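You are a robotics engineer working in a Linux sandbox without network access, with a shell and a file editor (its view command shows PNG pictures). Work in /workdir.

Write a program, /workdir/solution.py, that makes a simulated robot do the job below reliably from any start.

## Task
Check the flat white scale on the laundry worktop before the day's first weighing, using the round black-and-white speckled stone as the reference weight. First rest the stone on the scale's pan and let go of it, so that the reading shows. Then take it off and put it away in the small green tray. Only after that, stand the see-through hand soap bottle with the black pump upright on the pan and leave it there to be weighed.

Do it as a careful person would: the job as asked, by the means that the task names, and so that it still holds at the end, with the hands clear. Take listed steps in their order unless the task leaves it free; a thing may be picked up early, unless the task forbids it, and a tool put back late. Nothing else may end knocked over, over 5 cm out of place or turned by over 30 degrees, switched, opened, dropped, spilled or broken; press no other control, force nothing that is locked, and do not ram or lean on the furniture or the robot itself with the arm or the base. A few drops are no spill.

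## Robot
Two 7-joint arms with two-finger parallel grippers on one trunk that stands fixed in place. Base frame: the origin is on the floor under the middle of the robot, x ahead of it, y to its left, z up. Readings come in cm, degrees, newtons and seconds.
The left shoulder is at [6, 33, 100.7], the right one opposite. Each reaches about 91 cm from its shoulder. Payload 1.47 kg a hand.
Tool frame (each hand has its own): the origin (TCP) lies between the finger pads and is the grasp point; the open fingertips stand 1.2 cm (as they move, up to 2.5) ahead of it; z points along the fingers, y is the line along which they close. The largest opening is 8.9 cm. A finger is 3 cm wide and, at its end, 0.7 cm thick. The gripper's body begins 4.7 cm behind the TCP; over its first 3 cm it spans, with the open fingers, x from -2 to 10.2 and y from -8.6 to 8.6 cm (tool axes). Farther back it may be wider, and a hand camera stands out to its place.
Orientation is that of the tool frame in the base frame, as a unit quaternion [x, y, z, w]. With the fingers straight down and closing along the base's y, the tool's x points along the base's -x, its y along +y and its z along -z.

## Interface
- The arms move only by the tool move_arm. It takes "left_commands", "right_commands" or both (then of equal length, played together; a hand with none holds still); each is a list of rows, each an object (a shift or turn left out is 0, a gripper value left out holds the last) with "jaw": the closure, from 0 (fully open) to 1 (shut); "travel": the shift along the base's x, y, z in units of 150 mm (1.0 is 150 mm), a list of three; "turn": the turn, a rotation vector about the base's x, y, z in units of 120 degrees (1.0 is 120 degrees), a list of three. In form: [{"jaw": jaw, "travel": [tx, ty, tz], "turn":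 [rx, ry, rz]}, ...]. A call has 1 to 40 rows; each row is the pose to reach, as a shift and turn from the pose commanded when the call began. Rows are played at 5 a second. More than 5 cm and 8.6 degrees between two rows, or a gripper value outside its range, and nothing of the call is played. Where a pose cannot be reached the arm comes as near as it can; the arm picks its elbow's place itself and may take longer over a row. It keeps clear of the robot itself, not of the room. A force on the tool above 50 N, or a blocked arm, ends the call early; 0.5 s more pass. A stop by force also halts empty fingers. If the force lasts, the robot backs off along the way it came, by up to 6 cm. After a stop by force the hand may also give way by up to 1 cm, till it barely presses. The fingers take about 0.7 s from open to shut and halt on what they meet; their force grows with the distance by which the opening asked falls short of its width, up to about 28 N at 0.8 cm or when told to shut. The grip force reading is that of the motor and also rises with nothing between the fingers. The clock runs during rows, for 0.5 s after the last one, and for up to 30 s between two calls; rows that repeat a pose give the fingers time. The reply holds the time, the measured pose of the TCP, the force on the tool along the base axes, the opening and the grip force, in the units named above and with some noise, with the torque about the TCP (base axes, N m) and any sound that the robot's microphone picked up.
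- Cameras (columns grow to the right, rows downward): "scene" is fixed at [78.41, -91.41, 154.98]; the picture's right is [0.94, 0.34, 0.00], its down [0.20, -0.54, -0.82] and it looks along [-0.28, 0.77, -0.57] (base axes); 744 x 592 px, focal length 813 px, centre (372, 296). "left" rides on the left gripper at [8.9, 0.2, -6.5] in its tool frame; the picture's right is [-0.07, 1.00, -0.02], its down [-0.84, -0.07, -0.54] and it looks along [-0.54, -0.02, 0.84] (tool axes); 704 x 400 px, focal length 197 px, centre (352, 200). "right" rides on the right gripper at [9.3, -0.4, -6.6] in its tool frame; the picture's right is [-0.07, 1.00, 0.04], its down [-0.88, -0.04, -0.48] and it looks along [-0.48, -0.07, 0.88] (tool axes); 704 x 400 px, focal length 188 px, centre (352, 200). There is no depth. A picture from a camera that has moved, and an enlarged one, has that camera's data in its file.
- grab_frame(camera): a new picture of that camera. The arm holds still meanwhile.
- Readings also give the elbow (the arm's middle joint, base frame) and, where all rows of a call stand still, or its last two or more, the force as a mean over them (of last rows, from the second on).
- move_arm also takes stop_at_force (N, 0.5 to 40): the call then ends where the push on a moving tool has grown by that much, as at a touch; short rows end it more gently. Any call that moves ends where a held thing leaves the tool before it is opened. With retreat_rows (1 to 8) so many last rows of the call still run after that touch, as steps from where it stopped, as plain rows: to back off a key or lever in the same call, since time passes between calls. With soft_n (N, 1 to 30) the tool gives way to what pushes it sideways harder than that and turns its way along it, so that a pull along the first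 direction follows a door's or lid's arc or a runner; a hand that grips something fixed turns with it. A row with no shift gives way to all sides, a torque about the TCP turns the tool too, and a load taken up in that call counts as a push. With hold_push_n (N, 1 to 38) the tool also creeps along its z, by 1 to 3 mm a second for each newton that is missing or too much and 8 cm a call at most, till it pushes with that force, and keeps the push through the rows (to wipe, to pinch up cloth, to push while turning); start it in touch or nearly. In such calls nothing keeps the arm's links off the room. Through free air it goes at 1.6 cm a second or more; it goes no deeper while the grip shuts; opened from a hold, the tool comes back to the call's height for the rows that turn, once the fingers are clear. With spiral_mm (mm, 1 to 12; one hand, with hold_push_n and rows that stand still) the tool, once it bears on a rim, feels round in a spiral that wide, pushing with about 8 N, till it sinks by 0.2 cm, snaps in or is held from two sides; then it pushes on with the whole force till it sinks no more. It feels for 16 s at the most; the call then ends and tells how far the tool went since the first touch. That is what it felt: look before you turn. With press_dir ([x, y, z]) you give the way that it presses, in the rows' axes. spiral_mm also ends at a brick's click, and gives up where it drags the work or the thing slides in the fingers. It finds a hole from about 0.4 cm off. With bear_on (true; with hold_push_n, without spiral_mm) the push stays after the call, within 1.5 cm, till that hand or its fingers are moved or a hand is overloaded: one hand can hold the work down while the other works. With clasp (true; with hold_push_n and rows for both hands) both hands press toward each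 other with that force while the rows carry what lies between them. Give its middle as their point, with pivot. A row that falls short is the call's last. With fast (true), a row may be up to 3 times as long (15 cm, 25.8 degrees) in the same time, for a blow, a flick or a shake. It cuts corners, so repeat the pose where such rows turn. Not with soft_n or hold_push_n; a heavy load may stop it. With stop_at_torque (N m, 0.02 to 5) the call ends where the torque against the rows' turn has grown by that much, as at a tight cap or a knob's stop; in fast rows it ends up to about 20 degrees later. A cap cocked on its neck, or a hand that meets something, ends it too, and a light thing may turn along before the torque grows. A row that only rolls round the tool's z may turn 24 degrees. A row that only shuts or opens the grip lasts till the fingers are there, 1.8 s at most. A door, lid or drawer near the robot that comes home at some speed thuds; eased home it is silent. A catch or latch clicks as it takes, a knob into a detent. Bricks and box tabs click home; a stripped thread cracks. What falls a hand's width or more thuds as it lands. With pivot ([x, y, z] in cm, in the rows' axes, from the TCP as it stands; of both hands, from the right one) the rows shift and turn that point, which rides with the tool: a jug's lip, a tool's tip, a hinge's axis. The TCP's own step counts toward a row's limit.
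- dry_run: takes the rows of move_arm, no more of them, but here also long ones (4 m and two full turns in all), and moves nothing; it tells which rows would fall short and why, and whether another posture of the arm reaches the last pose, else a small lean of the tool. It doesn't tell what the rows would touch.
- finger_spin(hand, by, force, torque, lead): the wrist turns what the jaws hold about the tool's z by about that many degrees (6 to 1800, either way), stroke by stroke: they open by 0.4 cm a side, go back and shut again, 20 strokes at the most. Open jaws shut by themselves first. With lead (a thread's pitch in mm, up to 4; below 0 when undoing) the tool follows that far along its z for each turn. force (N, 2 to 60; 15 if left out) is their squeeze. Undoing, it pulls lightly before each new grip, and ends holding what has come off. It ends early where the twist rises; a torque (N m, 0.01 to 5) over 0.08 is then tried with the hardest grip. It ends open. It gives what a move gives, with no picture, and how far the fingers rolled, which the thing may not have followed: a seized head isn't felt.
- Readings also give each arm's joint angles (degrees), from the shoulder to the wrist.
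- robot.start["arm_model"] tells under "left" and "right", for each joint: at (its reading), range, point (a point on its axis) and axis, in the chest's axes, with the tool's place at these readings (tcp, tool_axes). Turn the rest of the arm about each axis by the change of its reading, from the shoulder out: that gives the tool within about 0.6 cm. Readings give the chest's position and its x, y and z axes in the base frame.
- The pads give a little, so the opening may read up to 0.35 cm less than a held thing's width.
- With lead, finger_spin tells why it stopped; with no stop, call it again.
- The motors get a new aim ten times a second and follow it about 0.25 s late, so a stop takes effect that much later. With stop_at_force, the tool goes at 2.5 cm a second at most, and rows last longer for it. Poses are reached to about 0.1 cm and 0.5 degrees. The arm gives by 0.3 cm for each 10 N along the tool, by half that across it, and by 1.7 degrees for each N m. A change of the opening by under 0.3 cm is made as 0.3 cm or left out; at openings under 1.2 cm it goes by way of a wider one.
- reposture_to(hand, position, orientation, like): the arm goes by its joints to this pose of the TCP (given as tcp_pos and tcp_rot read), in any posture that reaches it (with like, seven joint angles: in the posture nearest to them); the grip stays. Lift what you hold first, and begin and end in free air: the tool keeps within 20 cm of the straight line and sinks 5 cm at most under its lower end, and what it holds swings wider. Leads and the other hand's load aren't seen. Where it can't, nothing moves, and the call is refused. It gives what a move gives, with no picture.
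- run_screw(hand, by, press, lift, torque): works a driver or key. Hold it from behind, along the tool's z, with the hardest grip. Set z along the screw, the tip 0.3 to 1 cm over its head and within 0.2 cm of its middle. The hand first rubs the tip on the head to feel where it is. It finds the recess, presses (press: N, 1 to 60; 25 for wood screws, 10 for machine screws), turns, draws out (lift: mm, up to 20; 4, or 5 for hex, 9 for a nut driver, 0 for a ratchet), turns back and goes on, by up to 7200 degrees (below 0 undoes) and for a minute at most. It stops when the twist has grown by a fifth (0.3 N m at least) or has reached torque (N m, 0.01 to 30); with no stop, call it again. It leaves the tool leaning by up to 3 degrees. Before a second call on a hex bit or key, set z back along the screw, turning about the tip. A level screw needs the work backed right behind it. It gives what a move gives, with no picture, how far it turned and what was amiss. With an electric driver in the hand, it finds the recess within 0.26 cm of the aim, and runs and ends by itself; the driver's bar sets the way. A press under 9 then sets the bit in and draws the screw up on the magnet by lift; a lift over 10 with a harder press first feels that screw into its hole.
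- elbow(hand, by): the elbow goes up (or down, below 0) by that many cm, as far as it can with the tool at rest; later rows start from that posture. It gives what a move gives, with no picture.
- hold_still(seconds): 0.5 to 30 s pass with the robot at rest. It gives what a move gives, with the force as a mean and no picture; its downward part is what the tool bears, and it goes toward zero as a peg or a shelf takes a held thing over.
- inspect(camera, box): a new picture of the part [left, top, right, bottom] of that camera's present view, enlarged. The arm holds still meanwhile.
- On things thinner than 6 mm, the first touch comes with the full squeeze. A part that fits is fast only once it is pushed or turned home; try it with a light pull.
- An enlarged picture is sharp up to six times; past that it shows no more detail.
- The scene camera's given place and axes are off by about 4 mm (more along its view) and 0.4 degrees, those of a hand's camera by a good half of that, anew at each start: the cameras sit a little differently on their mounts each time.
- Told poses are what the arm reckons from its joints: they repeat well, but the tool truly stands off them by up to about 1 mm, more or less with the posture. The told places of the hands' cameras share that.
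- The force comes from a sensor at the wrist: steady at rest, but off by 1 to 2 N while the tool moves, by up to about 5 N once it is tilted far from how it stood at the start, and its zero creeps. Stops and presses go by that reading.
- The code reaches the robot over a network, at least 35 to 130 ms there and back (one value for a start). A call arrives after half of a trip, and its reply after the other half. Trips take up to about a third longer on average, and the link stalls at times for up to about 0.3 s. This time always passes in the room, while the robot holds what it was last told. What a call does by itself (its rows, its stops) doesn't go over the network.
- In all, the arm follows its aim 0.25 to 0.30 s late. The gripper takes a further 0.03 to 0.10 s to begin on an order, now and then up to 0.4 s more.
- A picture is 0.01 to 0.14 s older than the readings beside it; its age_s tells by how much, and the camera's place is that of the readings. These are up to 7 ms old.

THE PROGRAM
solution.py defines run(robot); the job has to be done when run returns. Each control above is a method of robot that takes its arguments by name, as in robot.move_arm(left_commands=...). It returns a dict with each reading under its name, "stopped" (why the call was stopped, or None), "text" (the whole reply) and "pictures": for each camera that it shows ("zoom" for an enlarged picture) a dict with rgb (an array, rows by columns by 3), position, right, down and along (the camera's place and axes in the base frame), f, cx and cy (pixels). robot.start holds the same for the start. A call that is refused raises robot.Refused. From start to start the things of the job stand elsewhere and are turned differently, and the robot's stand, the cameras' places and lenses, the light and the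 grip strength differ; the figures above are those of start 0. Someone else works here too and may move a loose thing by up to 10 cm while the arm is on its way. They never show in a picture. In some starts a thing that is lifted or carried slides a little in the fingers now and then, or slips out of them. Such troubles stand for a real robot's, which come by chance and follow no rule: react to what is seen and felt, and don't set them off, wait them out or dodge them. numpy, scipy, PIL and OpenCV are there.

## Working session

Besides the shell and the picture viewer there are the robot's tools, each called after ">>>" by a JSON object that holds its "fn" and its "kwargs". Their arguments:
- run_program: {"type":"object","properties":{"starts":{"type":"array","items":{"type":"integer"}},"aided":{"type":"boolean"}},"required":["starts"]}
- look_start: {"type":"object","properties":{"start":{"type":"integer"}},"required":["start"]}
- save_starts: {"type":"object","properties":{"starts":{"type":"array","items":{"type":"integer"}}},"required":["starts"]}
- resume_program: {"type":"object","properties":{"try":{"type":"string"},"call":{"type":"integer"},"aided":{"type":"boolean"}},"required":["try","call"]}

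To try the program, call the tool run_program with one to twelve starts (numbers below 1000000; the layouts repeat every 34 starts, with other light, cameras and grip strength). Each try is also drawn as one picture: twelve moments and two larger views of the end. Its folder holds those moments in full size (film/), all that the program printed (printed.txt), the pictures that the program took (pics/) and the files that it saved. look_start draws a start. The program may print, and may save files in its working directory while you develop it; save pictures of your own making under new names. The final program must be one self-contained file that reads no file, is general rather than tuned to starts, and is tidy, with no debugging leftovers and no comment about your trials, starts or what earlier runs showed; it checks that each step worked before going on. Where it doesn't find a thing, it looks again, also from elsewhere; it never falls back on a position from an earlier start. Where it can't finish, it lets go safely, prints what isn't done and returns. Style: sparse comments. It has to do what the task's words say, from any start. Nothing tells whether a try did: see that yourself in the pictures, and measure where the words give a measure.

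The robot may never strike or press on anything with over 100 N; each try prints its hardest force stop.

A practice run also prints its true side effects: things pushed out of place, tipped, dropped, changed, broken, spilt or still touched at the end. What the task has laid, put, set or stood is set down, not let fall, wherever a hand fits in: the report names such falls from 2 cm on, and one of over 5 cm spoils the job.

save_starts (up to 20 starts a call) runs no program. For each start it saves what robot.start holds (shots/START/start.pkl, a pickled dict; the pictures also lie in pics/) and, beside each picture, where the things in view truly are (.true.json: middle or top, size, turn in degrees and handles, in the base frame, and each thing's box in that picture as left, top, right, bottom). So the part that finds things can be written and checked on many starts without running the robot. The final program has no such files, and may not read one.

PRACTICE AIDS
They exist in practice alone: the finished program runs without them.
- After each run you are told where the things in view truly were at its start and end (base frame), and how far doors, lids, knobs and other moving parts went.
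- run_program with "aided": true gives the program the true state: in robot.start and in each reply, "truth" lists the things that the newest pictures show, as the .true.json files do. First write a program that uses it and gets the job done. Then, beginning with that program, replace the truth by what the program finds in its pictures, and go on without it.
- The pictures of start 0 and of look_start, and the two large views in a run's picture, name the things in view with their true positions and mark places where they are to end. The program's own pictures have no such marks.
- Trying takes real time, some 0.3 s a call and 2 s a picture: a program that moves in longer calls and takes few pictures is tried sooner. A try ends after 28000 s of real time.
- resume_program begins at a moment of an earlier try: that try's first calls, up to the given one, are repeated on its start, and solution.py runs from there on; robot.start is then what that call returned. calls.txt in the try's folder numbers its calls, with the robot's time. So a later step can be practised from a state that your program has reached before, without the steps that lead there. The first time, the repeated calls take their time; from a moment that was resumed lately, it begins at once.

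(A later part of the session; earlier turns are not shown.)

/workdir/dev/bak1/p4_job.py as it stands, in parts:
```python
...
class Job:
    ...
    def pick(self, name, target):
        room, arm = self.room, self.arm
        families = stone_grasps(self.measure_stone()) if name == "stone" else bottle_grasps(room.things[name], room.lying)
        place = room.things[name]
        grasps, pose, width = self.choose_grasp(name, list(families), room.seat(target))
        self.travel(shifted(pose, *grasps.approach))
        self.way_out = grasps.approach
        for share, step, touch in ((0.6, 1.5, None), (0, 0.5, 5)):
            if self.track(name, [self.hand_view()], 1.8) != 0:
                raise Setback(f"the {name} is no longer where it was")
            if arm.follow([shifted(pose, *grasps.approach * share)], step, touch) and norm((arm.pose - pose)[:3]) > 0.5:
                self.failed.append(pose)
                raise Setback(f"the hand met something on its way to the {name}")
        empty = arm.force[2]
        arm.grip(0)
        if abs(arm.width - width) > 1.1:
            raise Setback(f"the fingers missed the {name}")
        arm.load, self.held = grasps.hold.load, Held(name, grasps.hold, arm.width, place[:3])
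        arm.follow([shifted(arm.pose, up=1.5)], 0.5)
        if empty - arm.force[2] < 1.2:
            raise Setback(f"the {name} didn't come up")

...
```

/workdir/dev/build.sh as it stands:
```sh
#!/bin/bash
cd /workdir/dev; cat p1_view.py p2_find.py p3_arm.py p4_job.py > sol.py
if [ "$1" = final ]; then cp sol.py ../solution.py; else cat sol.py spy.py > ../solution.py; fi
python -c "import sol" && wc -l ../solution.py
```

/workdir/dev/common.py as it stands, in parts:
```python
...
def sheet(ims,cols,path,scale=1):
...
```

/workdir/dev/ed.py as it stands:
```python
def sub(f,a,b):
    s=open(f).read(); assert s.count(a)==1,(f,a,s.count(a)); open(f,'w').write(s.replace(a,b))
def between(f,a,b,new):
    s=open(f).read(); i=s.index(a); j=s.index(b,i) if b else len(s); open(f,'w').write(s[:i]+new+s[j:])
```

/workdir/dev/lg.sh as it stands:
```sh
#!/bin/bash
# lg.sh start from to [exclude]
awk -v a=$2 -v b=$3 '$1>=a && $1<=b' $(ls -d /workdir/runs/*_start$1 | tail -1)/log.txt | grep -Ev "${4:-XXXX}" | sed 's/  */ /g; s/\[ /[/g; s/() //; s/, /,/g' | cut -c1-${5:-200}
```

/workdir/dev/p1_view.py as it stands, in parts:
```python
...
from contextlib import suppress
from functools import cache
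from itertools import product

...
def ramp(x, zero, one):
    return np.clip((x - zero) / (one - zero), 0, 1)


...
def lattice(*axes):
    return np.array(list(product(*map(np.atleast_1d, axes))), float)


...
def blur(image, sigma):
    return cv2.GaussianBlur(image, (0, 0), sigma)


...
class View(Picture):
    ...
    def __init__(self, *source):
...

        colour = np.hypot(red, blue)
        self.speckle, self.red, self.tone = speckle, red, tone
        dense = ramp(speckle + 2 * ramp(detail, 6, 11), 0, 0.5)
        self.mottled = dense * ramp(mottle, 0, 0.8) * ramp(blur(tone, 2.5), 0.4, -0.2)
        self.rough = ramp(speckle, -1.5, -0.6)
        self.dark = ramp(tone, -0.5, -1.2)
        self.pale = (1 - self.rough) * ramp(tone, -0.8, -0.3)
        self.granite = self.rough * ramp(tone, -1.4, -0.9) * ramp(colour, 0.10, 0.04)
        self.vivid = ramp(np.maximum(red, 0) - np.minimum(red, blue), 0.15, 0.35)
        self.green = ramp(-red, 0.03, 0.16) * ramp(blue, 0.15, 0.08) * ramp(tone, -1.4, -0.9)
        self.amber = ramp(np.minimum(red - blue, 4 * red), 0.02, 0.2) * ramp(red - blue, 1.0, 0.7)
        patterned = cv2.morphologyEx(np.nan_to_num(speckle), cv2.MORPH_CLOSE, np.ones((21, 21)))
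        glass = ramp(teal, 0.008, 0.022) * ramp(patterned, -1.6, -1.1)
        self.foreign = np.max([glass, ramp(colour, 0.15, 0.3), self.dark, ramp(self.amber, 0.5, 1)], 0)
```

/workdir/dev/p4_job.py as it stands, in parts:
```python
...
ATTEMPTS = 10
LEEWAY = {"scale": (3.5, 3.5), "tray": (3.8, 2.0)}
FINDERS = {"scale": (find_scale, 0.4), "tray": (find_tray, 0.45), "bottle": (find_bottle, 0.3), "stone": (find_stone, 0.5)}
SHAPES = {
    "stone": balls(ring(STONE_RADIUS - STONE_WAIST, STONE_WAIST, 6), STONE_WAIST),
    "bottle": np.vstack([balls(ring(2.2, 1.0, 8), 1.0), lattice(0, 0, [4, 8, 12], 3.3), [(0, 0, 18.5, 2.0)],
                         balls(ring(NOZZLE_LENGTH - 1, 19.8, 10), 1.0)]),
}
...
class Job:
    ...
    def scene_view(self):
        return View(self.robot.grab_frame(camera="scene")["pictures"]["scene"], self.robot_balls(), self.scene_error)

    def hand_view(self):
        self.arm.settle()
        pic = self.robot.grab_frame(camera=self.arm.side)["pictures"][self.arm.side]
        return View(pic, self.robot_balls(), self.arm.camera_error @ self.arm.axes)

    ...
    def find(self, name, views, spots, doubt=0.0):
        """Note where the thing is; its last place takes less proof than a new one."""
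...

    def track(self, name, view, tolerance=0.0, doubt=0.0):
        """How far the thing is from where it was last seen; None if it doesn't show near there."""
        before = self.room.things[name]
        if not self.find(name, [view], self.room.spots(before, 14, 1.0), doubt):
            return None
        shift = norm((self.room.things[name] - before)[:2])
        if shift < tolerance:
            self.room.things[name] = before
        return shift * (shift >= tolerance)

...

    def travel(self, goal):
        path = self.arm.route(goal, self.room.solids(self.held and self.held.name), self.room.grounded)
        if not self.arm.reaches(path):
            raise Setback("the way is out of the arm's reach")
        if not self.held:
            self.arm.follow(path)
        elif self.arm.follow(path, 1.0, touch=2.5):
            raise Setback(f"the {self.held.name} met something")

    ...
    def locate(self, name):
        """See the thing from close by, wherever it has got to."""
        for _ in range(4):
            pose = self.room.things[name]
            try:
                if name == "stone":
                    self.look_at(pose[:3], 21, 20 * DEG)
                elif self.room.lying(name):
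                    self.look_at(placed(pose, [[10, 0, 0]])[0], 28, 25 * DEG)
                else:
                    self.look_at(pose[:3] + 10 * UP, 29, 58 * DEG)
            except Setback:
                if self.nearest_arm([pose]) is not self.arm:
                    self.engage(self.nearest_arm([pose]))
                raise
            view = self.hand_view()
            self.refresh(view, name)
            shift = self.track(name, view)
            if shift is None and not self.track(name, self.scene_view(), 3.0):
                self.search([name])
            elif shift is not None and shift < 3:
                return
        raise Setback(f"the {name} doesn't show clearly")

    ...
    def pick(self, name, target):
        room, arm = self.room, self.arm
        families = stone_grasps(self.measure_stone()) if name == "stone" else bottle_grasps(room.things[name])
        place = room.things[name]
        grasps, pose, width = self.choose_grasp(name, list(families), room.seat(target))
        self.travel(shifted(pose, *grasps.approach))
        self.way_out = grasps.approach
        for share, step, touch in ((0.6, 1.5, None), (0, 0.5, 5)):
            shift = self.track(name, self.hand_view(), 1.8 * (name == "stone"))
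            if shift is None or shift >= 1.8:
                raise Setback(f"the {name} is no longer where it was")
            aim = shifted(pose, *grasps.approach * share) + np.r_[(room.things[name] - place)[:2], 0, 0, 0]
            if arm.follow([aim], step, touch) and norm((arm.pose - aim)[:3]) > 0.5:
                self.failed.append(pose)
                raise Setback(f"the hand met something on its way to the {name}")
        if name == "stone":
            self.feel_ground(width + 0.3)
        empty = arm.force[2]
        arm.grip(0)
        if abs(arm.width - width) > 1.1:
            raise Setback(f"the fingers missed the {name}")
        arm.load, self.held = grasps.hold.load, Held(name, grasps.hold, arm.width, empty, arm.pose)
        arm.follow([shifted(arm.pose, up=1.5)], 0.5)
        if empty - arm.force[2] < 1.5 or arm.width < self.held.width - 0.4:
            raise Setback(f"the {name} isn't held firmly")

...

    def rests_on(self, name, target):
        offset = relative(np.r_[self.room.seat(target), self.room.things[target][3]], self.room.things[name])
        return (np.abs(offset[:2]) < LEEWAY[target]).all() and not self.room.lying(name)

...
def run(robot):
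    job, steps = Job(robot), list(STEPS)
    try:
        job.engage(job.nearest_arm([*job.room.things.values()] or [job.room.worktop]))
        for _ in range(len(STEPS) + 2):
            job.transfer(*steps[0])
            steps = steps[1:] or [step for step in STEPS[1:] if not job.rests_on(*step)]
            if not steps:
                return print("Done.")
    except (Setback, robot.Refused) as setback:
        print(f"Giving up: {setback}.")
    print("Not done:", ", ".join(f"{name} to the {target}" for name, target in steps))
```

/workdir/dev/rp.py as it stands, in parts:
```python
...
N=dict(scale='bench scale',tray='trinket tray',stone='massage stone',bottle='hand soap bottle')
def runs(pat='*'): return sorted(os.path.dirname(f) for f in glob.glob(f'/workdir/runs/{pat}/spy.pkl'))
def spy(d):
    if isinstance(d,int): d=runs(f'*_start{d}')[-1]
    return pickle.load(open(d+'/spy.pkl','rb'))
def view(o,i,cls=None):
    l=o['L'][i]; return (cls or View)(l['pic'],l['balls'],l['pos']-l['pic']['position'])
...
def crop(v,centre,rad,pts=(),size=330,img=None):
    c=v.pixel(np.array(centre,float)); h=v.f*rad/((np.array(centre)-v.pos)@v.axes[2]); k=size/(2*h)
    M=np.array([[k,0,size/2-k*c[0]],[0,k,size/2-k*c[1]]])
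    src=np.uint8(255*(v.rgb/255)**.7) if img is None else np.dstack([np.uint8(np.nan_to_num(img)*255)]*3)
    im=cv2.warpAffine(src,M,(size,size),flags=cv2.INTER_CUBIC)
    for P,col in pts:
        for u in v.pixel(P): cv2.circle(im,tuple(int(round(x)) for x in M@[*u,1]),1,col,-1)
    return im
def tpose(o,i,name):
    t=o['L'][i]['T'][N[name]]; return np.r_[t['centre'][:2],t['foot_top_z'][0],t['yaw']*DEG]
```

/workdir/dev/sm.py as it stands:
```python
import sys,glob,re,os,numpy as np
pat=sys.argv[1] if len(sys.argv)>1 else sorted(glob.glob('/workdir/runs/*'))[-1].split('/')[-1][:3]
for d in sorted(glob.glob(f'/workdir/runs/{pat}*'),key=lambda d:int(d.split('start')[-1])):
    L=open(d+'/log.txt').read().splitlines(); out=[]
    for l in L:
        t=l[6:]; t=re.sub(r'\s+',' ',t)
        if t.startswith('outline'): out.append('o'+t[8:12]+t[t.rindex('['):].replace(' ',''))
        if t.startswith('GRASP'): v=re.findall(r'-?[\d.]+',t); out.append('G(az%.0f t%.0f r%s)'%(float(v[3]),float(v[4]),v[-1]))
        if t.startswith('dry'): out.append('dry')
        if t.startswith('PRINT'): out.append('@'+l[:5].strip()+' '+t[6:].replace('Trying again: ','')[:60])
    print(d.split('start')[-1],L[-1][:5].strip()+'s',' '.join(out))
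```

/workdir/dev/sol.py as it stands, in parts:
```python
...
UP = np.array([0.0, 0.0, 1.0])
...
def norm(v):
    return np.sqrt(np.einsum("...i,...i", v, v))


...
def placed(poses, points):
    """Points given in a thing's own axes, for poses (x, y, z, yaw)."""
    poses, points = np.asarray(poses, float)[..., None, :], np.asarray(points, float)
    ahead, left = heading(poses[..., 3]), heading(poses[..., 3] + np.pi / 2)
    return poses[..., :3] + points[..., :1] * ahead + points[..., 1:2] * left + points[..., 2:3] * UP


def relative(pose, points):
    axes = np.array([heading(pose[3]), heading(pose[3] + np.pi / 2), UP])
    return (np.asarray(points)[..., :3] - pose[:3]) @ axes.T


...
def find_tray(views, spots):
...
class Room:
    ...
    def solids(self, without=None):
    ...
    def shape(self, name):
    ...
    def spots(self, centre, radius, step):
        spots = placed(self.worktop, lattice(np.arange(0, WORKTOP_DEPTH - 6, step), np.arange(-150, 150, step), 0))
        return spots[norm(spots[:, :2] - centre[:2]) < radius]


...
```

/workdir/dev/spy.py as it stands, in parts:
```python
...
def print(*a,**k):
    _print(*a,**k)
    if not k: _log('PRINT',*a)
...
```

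```bash
cd /workdir/dev; ./lg.sh 39 100 150 'find (scale|bottle)' 150; echo; ./lg.sh 39 150 340 'XX' 150 | grep -E "TRUE massage|find (stone|tray)|PRINT" | cut -c1-90
```

```text
101.7 move r 9 [63. -10.9 104. ] F [-1.0,1.2,0.4] w 8.88 q [8 12 16 96 -12 53 24] 
102.8 find tray [21] 0.83 [71.3 11.6 90.4 4.7] err [-0.43,0.03,0.05]
102.8 find stone [21] 0.87 [69.3 -10.3 92.2 0. ] err [-0.55,-0.13,0.05]
105.0 move r 1 [63.2 -13.5 103.9] F [-0.7,0.2,-0.5] w 8.88 q [6 10 15 99 -10 52 21] 
107.2 move r 2 [62.8 -8.5 103.8] F [-0.2,0.6,-0.4] w 8.88 q [10 13 17 94 -14 54 28] 
108.3 outline 0.87 w 7.50 8.83 [70.1 -10.3 94.4] [0.15,-0.05,-0.05]
108.3 GRASP [70. -10.4 94.6 -10. 40. ] w 7.52 h 2.42 rate [2.5]
108.3 route [62.8 -8.5 103.8 4.8 19.9] -> [70. -10.4 101.6 -10. 40. ]
111.1 move r 6 [70. -10.4 101.6] F [-0.6,1.1,-0.6] w 8.88 q [18 19 6 98 -41 35 62] 
112.2 find stone [25] 0.92 [69.3 -10.3 92.2 0. ] err [-0.55,-0.13,0.05]
113.4 move r 2 [70.1 -10.4 98.8] F [-0.6,1.3,-0.4] w 8.88 q [18 20 4 99 -44 31 65] 
114.5 find stone [26] 0.87 [69.5 -10.5 92.2 0. ] err [-0.43,-0.26,0.05]
117.1 move r 9 [70. -10.4 94.5] F [-0.4,1.0,-0.1] w 8.88 q [20 23 2 101 -49 28 71] 
119.4 move r 18 [70. -10.4 94.1] F [-0.4,1.0,0.6] w 8.88 q [20 24 2 101 -50 27 72] stopped in row 9 (right hand): the force on the tool changed by as 
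120.2 move r 1 [70. -10.4 94.5] F [-0.9,1.1,-0.4] w 8.88 q [20 23 2 101 -49 27 71] 
122.3 move r 5 [70. -10.4 94.6] F [-0.9,0.3,2.5] w 7.51 q [20 23 2 101 -49 27 71] 
123.7 TRUE massage stone [69.9,-10.3,95.7] 1.0 0 [93.5,98.0]
123.7 move r 4 [70. -10.4 96. ] F [-0.5,1.1,-3.9] w 7.51 q [20 22 3 101 -47 29 69] 
124.8 find tray [27] 0.70 [73.7 14.3 90.4 93. ] err [1.96,2.73,0.05]
124.8 find tray [27] 0.49 [70.7 12.7 90.4 146.1] err [-1.0,1.09,0.05]
124.8 route [70. -10.4 96. -9.8 40.1] -> [73.7 14.3 96.4 25. 40. ]
136.9 TRUE massage stone [73.4,14.4,96.0] 38.0 2 [93.6,98.4]
136.9 move r 26 [73.7 14.3 96.4] F [-0.7,0.7,-3.7] w 7.44 q [25 53 19 55 -35 36 29] 
139.1 find tray [29] 0.32 [72.9 10.9 90.4 -0.9] err [1.16,-0.75,0.05]
139.1 find tray [29] 0.29 [72.3 14.4 90.4 16.3] err [0.65,2.79,0.05]
139.1 find tray [30] 0.79 [72.1 11.9 90.4 5.6] err [0.44,0.25,0.05]
139.1 find tray [30] 0.30 [72.7 14.6 90.4 148.7] err [1.02,2.98,0.05]
143.2 TRUE massage stone [73.4,14.4,94.1] 38.0 1 [91.8,96.4]
143.2 move r 19 [73.7 14.3 94.5] F [-0.5,1.1,-1.5] w 7.44 q [25 54 18 57 -35 33 30] stopped in row 11 (right hand): the force on the tool changed by a
145.6 move r 12 [73.7 14.3 94.5] F [-0.4,0.6,-1.7] w 7.44 q [26 54 18 57 -35 33 30] stopped in row 4 (right hand): the force on the tool changed by as
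148.3 TRUE massage stone [73.4,14.1,93.5] 39.0 13 [90.1,96.9]
148.3 move r 5 [73.7 14.4 94.5] F [-0.4,0.8,-0.5] w 8.64 q [26 54 17 57 -36 33 30] 

155.0 find tray [31] 0.50 [71.4 11.5 90.4 3.4] err [-0.34,-0.06,0.05]
155.0 find tray [31] 0.54 [72.7 11.8 90.4 185.2] err [0.96,0.23,0.05]
155.0 find tray [32] 0.54 [72.1 12. 90.4 4.3] err [0.44,0.44,0.05]
155.0 find tray [32] 0.55 [72.2 12.1 90.4 4.6] err [0.46,0.48,0.05]
155.0 find stone [31] 0.90 [73.3 14.3 90.8 0. ] err [-0.05,0.16,0.65]
174.4 find tray [33,34,35,36] 0.60 [71.8 11.8 90.3 4.3] err [0.05,0.22,0.03]
174.4 find tray [33,34,35,36] 0.60 [71.7 11.9 90.3 184.8] err [0.04,0.25,0.03]
174.4 find stone [33,34,35,36] 0.65 [73.4 14.9 90.7 0. ] err [-0.03,0.75,0.63]
181.7 find tray [38] 0.43 [71.8 11.6 90.3 5.2] err [0.11,0.03,0.03]
181.7 find stone [38] 0.54 [72.6 10.6 90.7 0. ] err [-0.81,-3.46,0.63]
181.7 find stone [38] 0.35 [73.2 15.3 90.7 0. ] err [-0.16,1.19,0.63]
181.7 find stone [39] 0.86 [73.8 14.2 90.7 0. ] err [0.42,0.06,0.63]
196.9 PRINT Trying again: the bottle isn't held firmly.
209.6 find tray [42] 0.43 [71.8 11.6 90.3 6. ] err [0.11,0.03,0.03]
209.6 find stone [42] 0.57 [72.7 10.2 90.7 0. ] err [-0.69,-3.89,0.63]
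209.6 find stone [42] 0.34 [74.6 16.5 90.7 0. ] err [1.16,2.44,0.63]
209.6 find stone [43] 0.86 [73.8 14.4 90.7 0. ] err [0.42,0.25,0.63]
224.6 find tray [46] 0.46 [71.9 11.8 90.3 4.3] err [0.18,0.16,0.03]
224.6 find stone [46] 0.56 [72.9 10.5 90.7 0. ] err [-0.55,-3.61,0.63]
224.6 find stone [46] 0.57 [72.9 10.5 90.7 0. ] err [-0.53,-3.62,0.63]
224.6 find stone [47] 0.87 [73.9 14.4 90.7 0. ] err [0.49,0.25,0.63]
234.9 PRINT Trying again: the bottle slipped from the fingers.
246.8 find tray [48] 0.44 [71.8 11.9 90.3 4.3] err [0.05,0.28,0.03]
246.8 find stone [48] 0.59 [72.3 12. 90.7 0. ] err [-1.1,-2.14,0.63]
246.8 find stone [48] 0.59 [72.3 12. 90.7 0. ] err [-1.09,-2.12,0.63]
246.8 find stone [49] 0.88 [73.8 14.4 90.7 0. ] err [0.42,0.25,0.63]
263.1 find tray [52] 0.52 [71.7 11.8 90.3 4.7] err [0.03,0.24,0.03]
263.1 find stone [52] 0.66 [72.5 11.8 90.7 0. ] err [-0.88,-2.29,0.63]
263.1 find stone [52] 0.66 [72.6 11.7 90.7 0. ] err [-0.84,-2.37,0.63]
276.5 find tray [53] 0.42 [76.5 2.3 90.3 86.1] err [4.75,-9.29,0.03]
276.5 find tray [53] 0.40 [71.9 11.6 90.3 4.3] err [0.16,0.03,0.03]
276.5 find stone [53] 0.84 [73.9 15.3 90.7 0. ] err [0.53,1.19,0.63]
289.2 find tray [55] 0.54 [71.8 11.9 90.3 4.7] err [0.09,0.26,0.03]
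289.2 find stone [55] 0.60 [72.5 13. 90.7 0. ] err [-0.87,-1.08,0.63]
289.2 find stone [55] 0.60 [74.2 15.2 90.7 0. ] err [0.84,1.06,0.63]
301.4 find tray [57] 0.54 [72.5 11.9 90.3 6. ] err [0.85,0.34,0.03]
301.4 find stone [57] 0.89 [73.4 13.9 90.7 0. ] err [0.05,-0.19,0.63]
317.9 find tray [59,60,61,62] 0.61 [71.8 11.8 90.4 4.7] err [0.12,0.16,0.05]
317.9 find stone [59,60,61,62] 0.81 [73.7 14.5 90.8 0. ] err [0.26,0.35,0.65]
324.8 find tray [64] 0.59 [71.7 11.7 90.4 5.5] err [0.03,0.13,0.05]
324.8 find stone [64] 0.76 [72.9 13.9 90.8 0. ] err [-0.52,-0.18,0.65]
331.6 PRINT Not done: stone to the tray
```

```bash
cd /workdir/dev; cat > t_j.py <<'E'
from rp import *
R={}
for d in runs('02[1245]*'):
    o=spy(d); s=int(d.split('start')[-1]); n=0
    for i,l in enumerate(o['L']):
        if l['pic']['f']>400 and l['pic']['rgb'].shape[0]>500 and norm(l['pos']-l['pic']['position'])>0 and l['pos'][2]>130:
            n+=1
            if n>3: break
            v=view(o,i)
            for name in FINDERS:
                if N[name] not in l['T']: continue
                t=tpose(o,i,name); sc,p=FINDERS[name][0]([v],t[None,:3])
                if sc>FINDERS[name][1]+.1: R.setdefault(name,[]).append((round(float(norm((p[:3]-t[:3])[:2])),1),s,i,round(float(sc),2)))
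for k,r in R.items(): print(k,len(r),np.median([x[0] for x in r]),sorted(r)[-6:])
E
python t_j.py; python rp.py 39 27 29 30 31
```

```text
tray 32 0.3 [(0.6, 5, 15, 0.87), (0.8, 8, 10, 0.81), (0.8, 12, 10, 0.94), (0.8, 12, 16, 0.94), (0.8, 12, 18, 0.93), (1.1, 10, 15, 0.93)]
bottle 32 0.4 [(0.7, 8, 10, 0.8), (0.7, 8, 16, 0.8), (0.7, 8, 18, 0.82), (0.7, 9, 9, 0.69), (1.2, 13, 16, 0.91), (1.3, 13, 10, 0.9)]
stone 12 0.75 [(0.8, 8, 10, 0.81), (1.2, 13, 10, 0.89), (1.3, 19, 9, 0.82), (1.4, 10, 9, 0.97), (1.7, 4, 9, 0.84), (2.1, 14, 10, 0.88)]
scale 35 0.2 [(0.5, 4, 17, 0.96), (0.5, 11, 17, 0.94), (0.5, 12, 10, 0.94), (0.5, 18, 13, 0.89), (0.5, 18, 15, 0.83), (0.6, 13, 10, 0.88)]
```

View /workdir/dev/a.png

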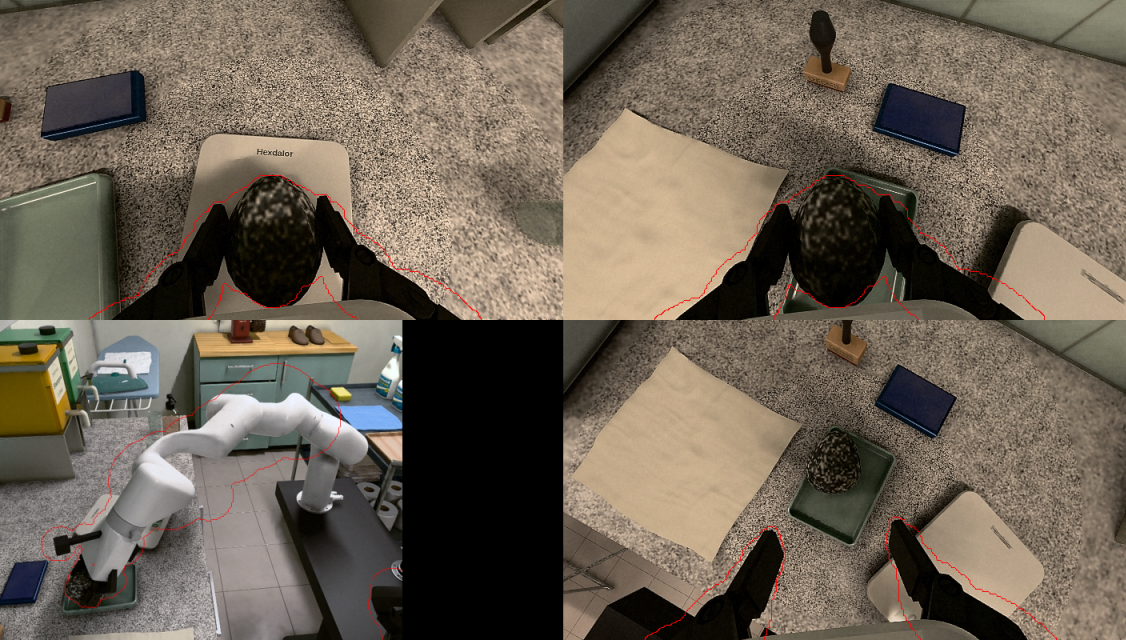

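```bash
cd /workdir/dev; cat > /tmp/e.py <<'E'
from ed import *
between('p4_job.py','    def track(','    def travel(','''    def track(self, name, views, tolerance=0.0, doubt=0.0):
        """How far the thing is from where it was last seen; None if it doesn't show near there."""
        before = self.room.things[name]
        if not self.find(name, views, self.room.spots(before, 14, 1.0), doubt):
            return None
        shift = norm((self.room.things[name] - before)[:2])
        if shift < tolerance:
            self.room.things[name] = before
        return shift * (shift >= tolerance)

    def refresh(self, view, but):
        """Follow the other things with the scene camera, and with the hand's where it is near them."""
        shifts, scene = {}, self.scene_view()
        for name in (name for name in FINDERS if name != but):
            sight = view.pos - self.room.things[name][:3]
            views = [scene, view] if norm(sight) ** 2 < 70 * sight[2] else [scene]
            shifts[name] = self.track(name, views, 2.5 if name in SHAPES else 1.3, 0.1)
        return shifts

''')
sub('p4_job.py','shift = self.track(name, view)','shift = self.track(name, [view])')
sub('p4_job.py','self.track(name, self.scene_view(), 3.0)','self.track(name, [self.scene_view()], 3.0)')
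sub('p4_job.py','self.track(name, self.hand_view(), 1.8','self.track(name, [self.hand_view()], 1.8')
sub('p1_view.py','from functools import cache\n','')
sub('p1_view.py','''ramp(tone, -1.4, -0.9)
        self.amber''','''ramp(tone, -1.4, -0.9)
        self.green[blur(np.nan_to_num(self.mottled), 3) > 0.25] = np.nan
        self.amber''')
sub('p4_job.py','''    def rests_on(self, name, target):''','''    def rests_on(self, name, target, slack=0.0):''')
sub('p4_job.py','(np.abs(offset[:2]) < LEEWAY[target])','(np.abs(offset[:2]) - slack < LEEWAY[target])')
sub('p4_job.py','job.rests_on(*step)]','job.rests_on(*step, slack=2.0)]')
sub('p4_job.py','"tray": (3.8, 2.0)','"tray": (3.5, 1.8)')
E
PYTHONPATH=. python /tmp/e.py; ./build.sh
cat > t_j.py <<'E'
from rp import *
o=spy(39)
for ids in ([29,30],[31,32],[31],[32],[33,34,35,36],[38,39],[53],[57]):
    V=[view(o,i) for i in ids]; t=tpose(o,ids[0],'tray'); s,p=find_tray(V,t[:3]+lattice(np.arange(-12,13),np.arange(-12,13),0)); print(ids,round(s,2),p[:2]-t[:2])
v=view(o,31); sheet([crop(v,t[:3],11,size=260),crop(v,t[:3],11,size=260,img=np.nan_to_num(v.green,nan=.3)),crop(v,t[:3],11,size=260,img=ramp(v.tone,-1.4,-.9)),crop(v,t[:3],11,size=260,img=ramp(-v.red,.03,.16))],4,'a.png')
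E
python t_j.py
```

```text
1165 ../solution.py
[29, 30] 0.68 [ 0.  -0.1]
[31, 32] 0.7 [-0.2  0.1]
[31] 0.68 [1.  0.1]
[32] 0.86 [1.1 0.2]
[33, 34, 35, 36] 0.72 [-0.1  0.3]
[38, 39] 0.64 [0.  0.4]
[53] 0.64 [0.9 0.9]
[57] 0.72 [-0.5  0. ]
```

>>> {"fn": "run_program", "kwargs": {"starts": [21,22,23,24,25,26], "aided": true}}

```text
start 21: the program ran to its end; ended at 257 s after 228 calls; force stops 0; side effects: none; picture: runs/026_start21/film.png
truly, at the start (base frame, cm): massage stone middle [36.3, -53.2, 91.3], turned -27.0 degrees; bench scale pan top [29.1, -83.7, 90.8], turned -155.0 degrees; trinket tray middle [44.4, -72.2, 89.8], turned 30.0 degrees; hand soap bottle middle [11.4, -111.7, 98.2], turned -128.0 degrees; linen guest cloth middle [59.3, -44.2, 89.1], its own corners [[58.2, -61.7, 89.1], [76.2, -46.0, 89.1], [60.5, -27.6, 89.1], [42.5, -43.3, 89.2]], 100% lying open; bench scale tare button middle [19.8, -76.5, 90.9], slid to -0.0 (shut 0.0, open 0.2); bench scale middle [28.4, -82.0, 89.9], turned -155.0 degrees; laundry unit third top drawer middle [45.7, -65.9, 73.9], slid to 0.0 (shut 0.0, open 39.0)
truly, at the end (base frame, cm): massage stone middle [44.4, -72.1, 91.7], turned -28.0 degrees; bench scale pan top [29.1, -83.7, 90.8], turned -155.0 degrees; trinket tray middle [44.4, -72.2, 89.8], turned 30.0 degrees; hand soap bottle middle [11.4, -111.7, 98.2], turned -128.0 degrees; shampoo canister tap middle [14.9, -107.7, 110.5], turned to 0.0 degrees (shut 0.0, open 90.0); hand soap pump middle [10.5, -111.4, 109.1], slid to -0.0 (shut 0.0, open 1.1); refill beaker middle [1.8, -91.2, 92.8], turned 42.0 degrees; bench scale middle [28.4, -82.0, 89.9], turned -155.0 degrees; bench scale tare button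 middle [19.8, -76.5, 90.9], slid to -0.0 (shut 0.0, open 0.2); shower gel canister tap middle [0.1, -121.1, 110.5], turned to 0.0 degrees (shut 0.0, open 90.0); refill beaker middle [-13.0, -104.7, 92.8], turned 42.0 degrees; ink pad middle [55.2, -86.0, 89.7], turned 42.0 degrees
truly, parts that move: bench scale tare button slides from 0 (shut) to 2 (open) mm: -0 at the start, -0 to -0 on the way, -0 at the end; laundry unit third top drawer slides from 0 (shut) to 390 (open) mm: 0 at the start, 0 to 0 on the way, 0 at the end; press dial turns from 0 (shut) to 180 (open) degrees: 0 at the start, 0 to 0 on the way, 0 at the end; shampoo canister tap turns from 0 (shut) to 90 (open) degrees: 0 at the start, 0 to 0 on the way, 0 at the end; hand soap pump slides from 0 (shut) to 11 (open) mm: -0 at the start, -0 to -0 on the way, -0 at the end; shower gel canister tap turns from 0 (shut) to 90 (open) degrees: 0 at the start, 0 to 0 on the way, 0 at the end; laundry unit third third drawer slides from 0 (shut) to 390 (open) mm: 0 at the start, 0 to 0 on the way, 0 at the end
Trying again: no safe grasp of the bottle.
Trying again: no safe grasp of the bottle.
Trying again: no safe grasp of the bottle.
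Trying again: no safe grasp of the bottle.
Trying again: no safe grasp of the bottle.
Trying again: no safe grasp of the bottle.
Trying again: no safe grasp of the bottle.
Trying again: no safe grasp of the bottle.
Trying again: no safe grasp of the bottle.
Trying again: no safe grasp of the bottle.
Giving up: too many setbacks.
Not done: bottle to the scale

start 22: the program ran to its end; ended at 228 s after 180 calls; force stops 0; side effects: none; picture: runs/026_start22/film.png
truly, at the start (base frame, cm): massage stone middle [77.9, -17.4, 91.5], turned 138.0 degrees; bench scale pan top [85.3, -43.8, 91.1], turned -78.0 degrees; trinket tray middle [92.2, -19.9, 90.1], turned 77.0 degrees; hand soap bottle middle [65.2, -62.7, 98.5], turned -119.0 degrees; press dial middle [62.3, 27.1, 92.8], turned to 0.0 degrees (shut 0.0, open 180.0)
truly, at the end (base frame, cm): massage stone middle [92.1, -20.0, 91.9], turned -162.0 degrees; bench scale pan top [85.3, -43.8, 91.1], turned -78.0 degrees; trinket tray middle [92.2, -19.9, 90.1], turned 77.0 degrees; hand soap bottle middle [85.3, -43.6, 100.3], turned -47.0 degrees; hand soap pump middle [84.8, -44.5, 111.1], slid to -0.0 (shut 0.0, open 1.1); bench scale tare button middle [76.3, -51.3, 91.2], slid to -0.0 (shut 0.0, open 0.2); bench scale middle [83.6, -44.2, 90.2], turned -78.0 degrees; refill beaker middle [72.1, -70.2, 93.1], turned 68.0 degrees
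truly, parts that move: press dial turns from 0 (shut) to 180 (open) degrees: 0 at the start, 0 to 0 on the way, 0 at the end; hand soap pump slides from 0 (shut) to 11 (open) mm: -0 at the start, -0 to -0 on the way, -0 at the end; bench scale tare button slides from 0 (shut) to 2 (open) mm: -0 at the start, -0 to -0 on the way, -0 at the end; shampoo canister tap turns from 0 (shut) to 90 (open) degrees: 0 at the start, 0 to 0 on the way, 0 at the end; shower gel canister tap turns from 0 (shut) to 90 (open) degrees: 0 at the start, 0 to 0 on the way, 0 at the end; laundry unit third top drawer slides from 0 (shut) to 390 (open) mm: 0 at the start, 0 to 0 on the way, 0 at the end; laundry unit third third drawer slides from 0 (shut) to 390 (open) mm: 28.1 at the start, 28.1 to 28.1 on the way, 28.1 at the end
Done.

start 23: the program ran to its end; ended at 241 s after 180 calls; force stops 0; side effects: none; picture: runs/026_start23/film.png
truly, at the start (base frame, cm): massage stone middle [44.2, -58.9, 92.3], turned -17.0 degrees; bench scale pan top [31.1, -80.1, 91.8], turned -150.0 degrees; trinket tray middle [61.4, -64.2, 90.8], turned -70.0 degrees; hand soap bottle middle [11.8, -95.1, 99.2], turned -132.0 degrees; linen guest cloth middle [67.5, -35.4, 90.1], its own corners [[66.6, -52.9, 90.1], [84.4, -37.1, 90.1], [68.5, -18.9, 90.1], [50.7, -34.8, 90.2]], 100% lying open; bench scale tare button middle [21.1, -73.9, 91.9], slid to -0.0 (shut 0.0, open 0.2)
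truly, at the end (base frame, cm): massage stone middle [61.3, -64.3, 92.7], turned 42.0 degrees; bench scale pan top [31.1, -80.1, 91.8], turned -150.0 degrees; trinket tray middle [61.4, -64.2, 90.8], turned -70.0 degrees; hand soap bottle middle [31.1, -80.2, 101.0], turned -134.0 degrees; hand soap pump middle [30.2, -79.8, 111.9], slid to -0.0 (shut 0.0, open 1.1); bench scale tare button middle [21.1, -73.9, 91.9], slid to -0.0 (shut 0.0, open 0.2); refill beaker middle [10.5, -83.1, 93.8], turned 43.0 degrees; bench scale middle [30.2, -78.6, 90.9], turned -150.0 degrees; shampoo canister tap middle [23.8, -99.4, 111.5], turned to 0.0 degrees (shut 0.0, open 90.0); refill beaker middle [-4.2, -96.6, 93.8], turned 43.0 degrees
truly, parts that move: bench scale tare button slides from 0 (shut) to 2 (open) mm: -0 at the start, -0 to -0 on the way, -0 at the end; hand soap pump slides from 0 (shut) to 11 (open) mm: -0 at the start, -0 to -0 on the way, -0 at the end; shampoo canister tap turns from 0 (shut) to 90 (open) degrees: 0 at the start, 0 to 0 on the way, 0 at the end; shower gel canister tap turns from 0 (shut) to 90 (open) degrees: 0 at the start, 0 to 0 on the way, 0 at the end; laundry unit third top drawer slides from 0 (shut) to 390 (open) mm: 0 at the start, 0 to 0 on the way, 0 at the end; laundry unit third third drawer slides from 0 (shut) to 390 (open) mm: 0 at the start, 0 to 0 on the way, 0 at the end
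Done.

start 24: the program ran to its end; ended at 264 s after 202 calls; force stops 0; side effects: none; picture: runs/026_start24/film.png
truly, at the start (base frame, cm): massage stone middle [47.1, -35.3, 91.6], turned -22.0 degrees; bench scale pan top [51.1, -56.6, 91.2], turned -135.0 degrees; trinket tray middle [73.2, -41.4, 90.2], turned -132.0 degrees; hand soap bottle middle [29.7, -63.2, 98.5], turned -145.0 degrees; hand soap pump middle [28.9, -62.6, 109.4], slid to -0.0 (shut 0.0, open 1.1); bench scale tare button middle [39.9, -53.2, 91.3], slid to -0.0 (shut 0.0, open 0.2); linen guest cloth middle [70.2, -15.0, 89.4], its own corners [[71.9, -32.5, 89.4], [87.2, -14.2, 89.5], [68.9, 1.5, 89.4], [53.5, -16.8, 89.5]], 100% lying open; bench scale middle [49.8, -55.3, 90.3], turned -135.0 degrees; refill beaker middle [20.7, -70.4, 93.1], turned 51.0 degrees
truly, at the end (base frame, cm): massage stone middle [73.1, -41.1, 92.0], turned -9.0 degrees; bench scale pan top [51.1, -56.6, 91.2], turned -135.0 degrees; trinket tray middle [73.2, -41.4, 90.2], turned -132.0 degrees; hand soap bottle middle [50.7, -56.6, 100.3], turned -81.0 degrees; hand soap pump middle [49.8, -57.0, 111.2], slid to -0.0 (shut 0.0, open 1.1); bench scale tare button middle [39.9, -53.2, 91.3], slid to -0.0 (shut 0.0, open 0.2); bench scale middle [49.8, -55.3, 90.3], turned -135.0 degrees; laundry unit third top drawer middle [60.1, -38.6, 74.2], slid to 0.0 (shut 0.0, open 39.0); linen guest cloth middle [70.2, -15.0, 89.4], its own corners [[71.9, -32.5, 89.4], [87.2, -14.2, 89.5], [68.9, 1.5, 89.4], [53.5, -16.8, 89.5]], 100% lying open; refill beaker middle [20.7, -70.4, 93.1], turned 51.0 degrees
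truly, parts that move: hand soap pump slides from 0 (shut) to 11 (open) mm: -0 at the start, -0 to -0 on the way, -0 at the end; bench scale tare button slides from 0 (shut) to 2 (open) mm: -0 at the start, -0 to -0 on the way, -0 at the end; shampoo canister tap turns from 0 (shut) to 90 (open) degrees: 0 at the start, 0 to 0 on the way, 0 at the end; shower gel canister tap turns from 0 (shut) to 90 (open) degrees: 0 at the start, 0 to 0 on the way, 0 at the end; laundry unit third top drawer slides from 0 (shut) to 390 (open) mm: 0 at the start, 0 to 0 on the way, 0 at the end; laundry unit third third drawer slides from 0 (shut) to 390 (open) mm: 0 at the start, 0 to 0 on the way, 0 at the end
Trying again: the bottle isn't held firmly.
Done.

start 25: the program ran to its end; ended at 248 s after 181 calls; force stops 0; side effects: none; picture: runs/026_start25/film.png
truly, at the start (base frame, cm): massage stone middle [57.6, -13.6, 91.7], turned -74.0 degrees; bench scale pan top [63.9, -33.1, 91.3], turned -96.0 degrees; trinket tray middle [73.5, -10.9, 90.3], turned 168.0 degrees; hand soap bottle middle [56.6, -71.2, 98.7], turned 109.0 degrees; bench scale tare button middle [52.9, -37.4, 91.4], slid to -0.0 (shut 0.0, open 0.2); hand soap pump middle [57.4, -70.6, 109.5], slid to -0.0 (shut 0.0, open 1.1); refill beaker middle [58.7, -62.7, 93.3], turned 84.0 degrees; bench scale middle [62.1, -32.9, 90.4], turned -96.0 degrees
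truly, at the end (base frame, cm): massage stone middle [73.9, -11.2, 92.1], turned -96.0 degrees; bench scale pan top [63.9, -33.1, 91.3], turned -96.0 degrees; trinket tray middle [73.5, -10.9, 90.3], turned 168.0 degrees; hand soap bottle middle [63.9, -33.5, 100.5], turned 108.0 degrees; hand soap pump middle [64.7, -33.0, 111.3], slid to -0.0 (shut 0.0, open 1.1); bench scale tare button middle [52.9, -37.4, 91.4], slid to -0.0 (shut 0.0, open 0.2); bench scale middle [62.1, -32.9, 90.4], turned -96.0 degrees
truly, parts that move: bench scale tare button slides from 0 (shut) to 2 (open) mm: -0 at the start, -0 to -0 on the way, -0 at the end; hand soap pump slides from 0 (shut) to 11 (open) mm: -0 at the start, -0 to -0 on the way, -0 at the end; shampoo canister tap turns from 0 (shut) to 90 (open) degrees: 0 at the start, 0 to 0 on the way, 0 at the end; shower gel canister tap turns from 0 (shut) to 90 (open) degrees: 0 at the start, 0 to 0 on the way, 0 at the end; laundry unit third top drawer slides from 0 (shut) to 390 (open) mm: 0 at the start, 0 to 0 on the way, 0 at the end; laundry unit third third drawer slides from 0 (shut) to 390 (open) mm: 47.7 at the start, 47.7 to 47.7 on the way, 47.7 at the end
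Done.

start 26: the program ran to its end; ended at 256 s after 208 calls; force stops 0; side effects: none; picture: runs/026_start26/film.png
truly, at the start (base frame, cm): massage stone middle [69.7, 24.6, 93.1], turned 4.0 degrees; bench scale pan top [89.0, 36.1, 92.7], turned -52.0 degrees; trinket tray middle [80.6, 55.3, 91.7], turned 127.0 degrees; hand soap bottle middle [95.2, 24.4, 100.1], turned 128.0 degrees
truly, at the end (base frame, cm): massage stone middle [80.0, 55.3, 93.5], turned 52.0 degrees; bench scale pan top [89.0, 36.1, 92.7], turned -52.0 degrees; trinket tray middle [80.6, 55.3, 91.7], turned 127.0 degrees; hand soap bottle middle [89.0, 36.2, 101.9], turned 134.0 degrees; bench scale tare button middle [84.3, 25.3, 92.8], slid to -0.0 (shut 0.0, open 0.2); hand soap pump middle [89.5, 37.0, 112.8], slid to -0.0 (shut 0.0, open 1.1); bench scale middle [87.6, 35.0, 91.8], turned -52.0 degrees; welcome tray middle [26.9, -60.0, 88.6], turned 131.0 degrees; refill beaker middle [94.1, 1.4, 94.7], turned 131.0 degrees; lid middle [8.6, -69.4, 95.7], turned 131.0 degrees; laundry unit third top drawer middle [66.2, 42.8, 75.8], slid to 4.57 (shut 0.0, open 39.0); lid middle [12.5, -73.9, 95.7], turned 131.0 degrees; lid middle [16.5, -78.4, 95.7], turned 131.0 degrees; shampoo canister tap middle [110.8, 14.2, 112.4], turned to 0.0 degrees (shut 0.0, open 90.0); body lotion bottle middle [8.6, -69.4, 91.8], turned 131.0 degrees; shower gel bottle middle [12.5, -73.9, 91.8], turned 131.0 degrees
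truly, parts that move: bench scale tare button slides from 0 (shut) to 2 (open) mm: -0 at the start, -0 to -0 on the way, -0 at the end; hand soap pump slides from 0 (shut) to 11 (open) mm: -0 at the start, -0 to -0 on the way, -0 at the end; shampoo canister tap turns from 0 (shut) to 90 (open) degrees: 0 at the start, 0 to 0 on the way, 0 at the end; laundry unit third top drawer slides from 0 (shut) to 390 (open) mm: 45.7 at the start, 45.7 to 45.7 on the way, 45.7 at the end; laundry unit third third drawer slides from 0 (shut) to 390 (open) mm: 0 at the start, 0 to 0 on the way, 0 at the end; shower gel canister tap turns from 0 (shut) to 90 (open) degrees: 0 at the start, 0 to 0 on the way, 0 at the end
Trying again: the bottle isn't held firmly.
Done.
```

```bash
cd /workdir/dev; python sm.py | cut -c1-500
```

```text
21 256.6s o0.80[-0.27,-0.06,0.0] G(az-60 t0 r2.1) o0.85[-0.22,-0.1,0.0] G(az-60 t0 r2.4) @183.9 no safe grasp of the bottle. @192.1 no safe grasp of the bottle. @200.4 no safe grasp of the bottle. @207.8 no safe grasp of the bottle. @215.1 no safe grasp of the bottle. @222.5 no safe grasp of the bottle. @229.8 no safe grasp of the bottle. @237.1 no safe grasp of the bottle. @244.6 no safe grasp of the bottle. @251.9 no safe grasp of the bottle. @256.6 Giving up: too many setbacks. @256.6 Not don
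22 227.8s o0.80[0.4,0.08,0.0] G(az-40 t40 r2.6) o0.75[0.64,-0.02,0.0] G(az-40 t56 r2.9) G(az-90 t62 r1.2) @227.8 Done.
23 240.8s o0.83[0.01,0.03,0.1] G(az-50 t0 r2.) o0.86[0.01,-0.09,0.1] G(az-40 t0 r2.5) G(az-90 t57 r0.3) @240.8 Done.
24 263.9s o0.85[-0.32,0.07,-0.1] G(az-40 t0 r2.3) o0.80[-0.08,0.05,-0.1] G(az-50 t10 r2.3) G(az-130 t57 r1.8) @203.5 the bottle isn't held firmly. G(az-130 t57 r1.8) @263.9 Done.
25 247.9s o0.77[-0.11,-0.11,0.05] G(az80 t0 r3.1) o0.84[0.01,0.04,0.05] G(az50 t20 r2.5) G(az20 t62 r1.4) @247.9 Done.
26 255.8s o0.83[0.12,-0.11,-0.2] G(az-10 t40 r2.1) o0.82[0.34,-0.2,-0.2] G(az-0 t40 r3.8) G(az-10 t67 r6.2) @196.4 the bottle isn't held firmly. G(az-10 t67 r6.2) @255.8 Done.
```

```bash
cd /workdir/dev; ./lg.sh 24 198 207 'find' 130; ./lg.sh 26 191 199 'find' 130;  ./lg.sh 39 191 199 'find' 130; ./lg.sh 21 170 184 'find (tray|scale|stone)' 130; cat t_top.py; python - <<'E'
from rp import *
o=spy(21); print([(i,l['by'][-3:-1]) for i,l in enumerate(o['L'])][34:46]); print(o['room']['dispensers'],o['room']['worktop'],np.degrees(o['room']['worktop'][3]))
for t in o['truth']:
    if 'tap' in t['name'] or 'canister' in t['name']: print(t)
E
```

```text
199.9 move r 13 [29.8 -63. 101.7] F [-0.2,0.5,1.2] w 8.83 q [-63 -13 38 133 -47 80 121] 
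202.0 move r 5 [29.7 -63. 101.7] F [0.0,0.2,1.0] w 6.0 q [-63 -13 38 133 -47 80 122] 
203.5 move r 4 [29.7 -63. 103.3] F [0.0,0.4,1.6] w 6.0 q [-62 -14 37 131 -46 81 119] 
203.5 PRINT Trying again: the bottle isn't held firmly.
192.7 move l 12 [95.3 24.4 103.2] F [-0.1,0.0,0.0] w 8.84 q [-10 78 60 29 -72 20 15] 
194.9 move l 5 [95.3 24.4 103.2] F [-0.7,0.1,0.0] w 6.4 q [-10 78 60 29 -72 20 15] 
196.4 move l 4 [95.3 24.4 105. ] F [-0.2,1.0,1.2] w 6.4 q [-8 77 61 27 -70 22 12] 
196.4 PRINT Trying again: the bottle isn't held firmly.
192.2 move r 12 [55.8 -45.9 102.7] F [-0.5,1.3,0.1] w 8.88 q [57 -51 -76 140 6 14 -67] 
195.0 move r 5 [55.8 -46. 102.7] F [-0.4,0.7,0.2] w 6.12 q [57 -51 -76 140 6 14 -67] 
196.9 TRUE hand soap bottle [55.8,-46.0,99.5] -162.0 0 [90.3,108.6]
196.9 move r 4 [55.9 -46. 104.3] F [0.0,1.0,2.4] w 5.95 q [55 -50 -74 139 6 16 -66] 
196.9 PRINT Trying again: the bottle isn't held firmly.
170.9 route [0.7 -78.2 117.7 -52.3 48. ] -> [-12.6 -92.4 117.7 -67.1 48. ]
174.0 move r 9 [-12.6 -92.4 117.7] F [0.1,-1.9,-0.8] w 8.68 q [-5 -47 -79 94 -28 49 -24] 
175.0 find bottle [33,34,35,36] 0.49 [11.2 -111.6 89.1 300. 0. ] err [-0.21,0.06,0.1]
175.0 route [-12.6 -92.4 117.7 -67.1 47.8] -> [14.5 -94.8 110.8 -101.2 58. ]
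182.8 move r 16 [14.5 -94.9 110.8] F [-0.5,-1.0,0.0] w 8.68 q [-34 0 -46 116 -66 18 75] 
183.9 find bottle [38] 0.66 [11.4 -111.7 89.1 156. 0. ] err [-0.04,0.01,0.1]
183.9 PRINT Trying again: no safe grasp of the bottle.
from t_cl import *
ims=[]
for a in sys.argv[1:]:
    o=spy(int(a)); V,room,lat=clutter_case(o,survey_ids(o)[0]); W=room.worktop; k=3.6
    g=placed(W,lattice(np.arange(60,-3,-1/k),lat+np.arange(70,-70,-1/k),0)); H=len(np.arange(60,-3,-1/k)); g=g.reshape(H,-1,3)
    import warnings; warnings.simplefilter('ignore')
    im=np.nan_to_num(np.nanmedian([np.dstack([v.sample(np.where(v.hidden,np.nan,v.rgb[...,c]),g) for c in range(3)]) for v in V],0)).astype(np.uint8).copy()
    px=lambda P:np.int32([((lat+70-r[1])*k,(60-r[0])*k) for r in relative(W,P)])
    for pose,half,r in room.solids()[3:]:
        h=half[:2]+r; P=px(placed(pose,[[h[0],h[1],0],[h[0],-h[1],0],[-h[0],-h[1],0],[-h[0],h[1],0]])); cv2.polylines(im,[P],True,(255,0,0),1)
    for pose,half,r in room.clutter: cv2.putText(im,'%.0f'%(pose[2]+half[2]-W[2]),tuple(px([pose[:3]])[0]+[-7,4]),0,.4,(255,255,0),1)
    for t in o['truth']:
        if 'centre' in t and t['centre'][2]>W[2]-1: cv2.circle(im,tuple(px([t['centre']])[0]),2,(0,0,255),-1)
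    for arm in (33,-33): cv2.putText(im,a,(3,14),0,.5,(0,255,255),1)
    ims.append(im)
sheet(ims,2,'a.png')
[(34, ['survey', 'hand_view']), (35, ['survey', 'hand_view']), (36, ['survey', 'hand_view']), (37, ['survey', 'scene_view']), (38, ['locate', 'hand_view']), (39, ['refresh', 'scene_view']), (40, ['locate', 'hand_view']), (41, ['refresh', 'scene_view']), (42, ['locate', 'hand_view']), (43, ['refresh', 'scene_view']), (44, ['locate', 'hand_view']), (45, ['refresh', 'scene_view'])]
[array([   0.7, -119.9,   89.1,   -0.8]), array([  15.6, -106.3,   89.1,   -0.8])] [ 37.5 -40.2  89.1  -0.8] -47.0
{'name': 'shampoo canister tap', 'centre': [14.9, -107.7, 110.5], 'handles': [[14.0, -108.5, 110.8]], 'moves': 'turns', 'axis': [0.0, 0.0, 1.0], 'pivot': [15.9, -106.8, 108.3], 'now': 0.0, 'shut_open': [0.0, 90.0]}
{'name': 'shower gel canister tap', 'centre': [0.1, -121.1, 110.5], 'handles': [[-0.8, -122.0, 110.8]], 'moves': 'turns', 'axis': [0.0, 0.0, 1.0], 'pivot': [1.1, -120.2, 108.3], 'now': 0.0, 'shut_open': [0.0, 90.0]}
```

```bash
cd /workdir/dev; cat > t_21.py <<'E'
from rp import *
o=spy(21); room=Room(o['room']['worktop']); vars(room).update(o['room']); b=room.things['bottle']
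def corners(part):
    pose,half,r=part; h=half+r*(1-UP); t=np.linspace(-1,1,12)
    return placed(pose,np.vstack([lattice(t,[-1,1],[-1,1]),lattice([-1,1],t,[-1,1]),lattice([-1,1],[-1,1],t)])*h)
S=room.solids('bottle'); ims=[]
for i in (35,36,38):
    v=view(o,i,Picture); ims+=[crop(v,b[:3]+15*UP,15,size=370)]
for i in (35,36,38):
    v=view(o,i,Picture); ims+=[crop(v,b[:3]+15*UP,15,[(corners(p),c) for p,c in zip(S[6:9],[(255,0,0),(0,255,0),(0,0,255)])],size=370)]
sheet(ims,3,'a.png'); print(relative(room.dispensers[1],b), [relative(room.dispensers[1],c[0]) for c in room.clutter], np.degrees(b[3]-room.worktop[3]))
E
python t_21.py
```

```text
[ 1.2 -6.8  0. ] [array([-20.3, -21.4,   2. ]), array([-20.1,   0.2,  10. ]), array([ 9.4, -8.8,  2. ]), array([11.9, 42.9,  0. ]), array([ 17. , -30.3,  10. ]), array([14.9, 56.7, -0.5]), array([16.7, -9.3,  1.8]), array([18.2, -0.1,  1.8]), array([ 18.4, -23.3,   1.8])] 199.0
```

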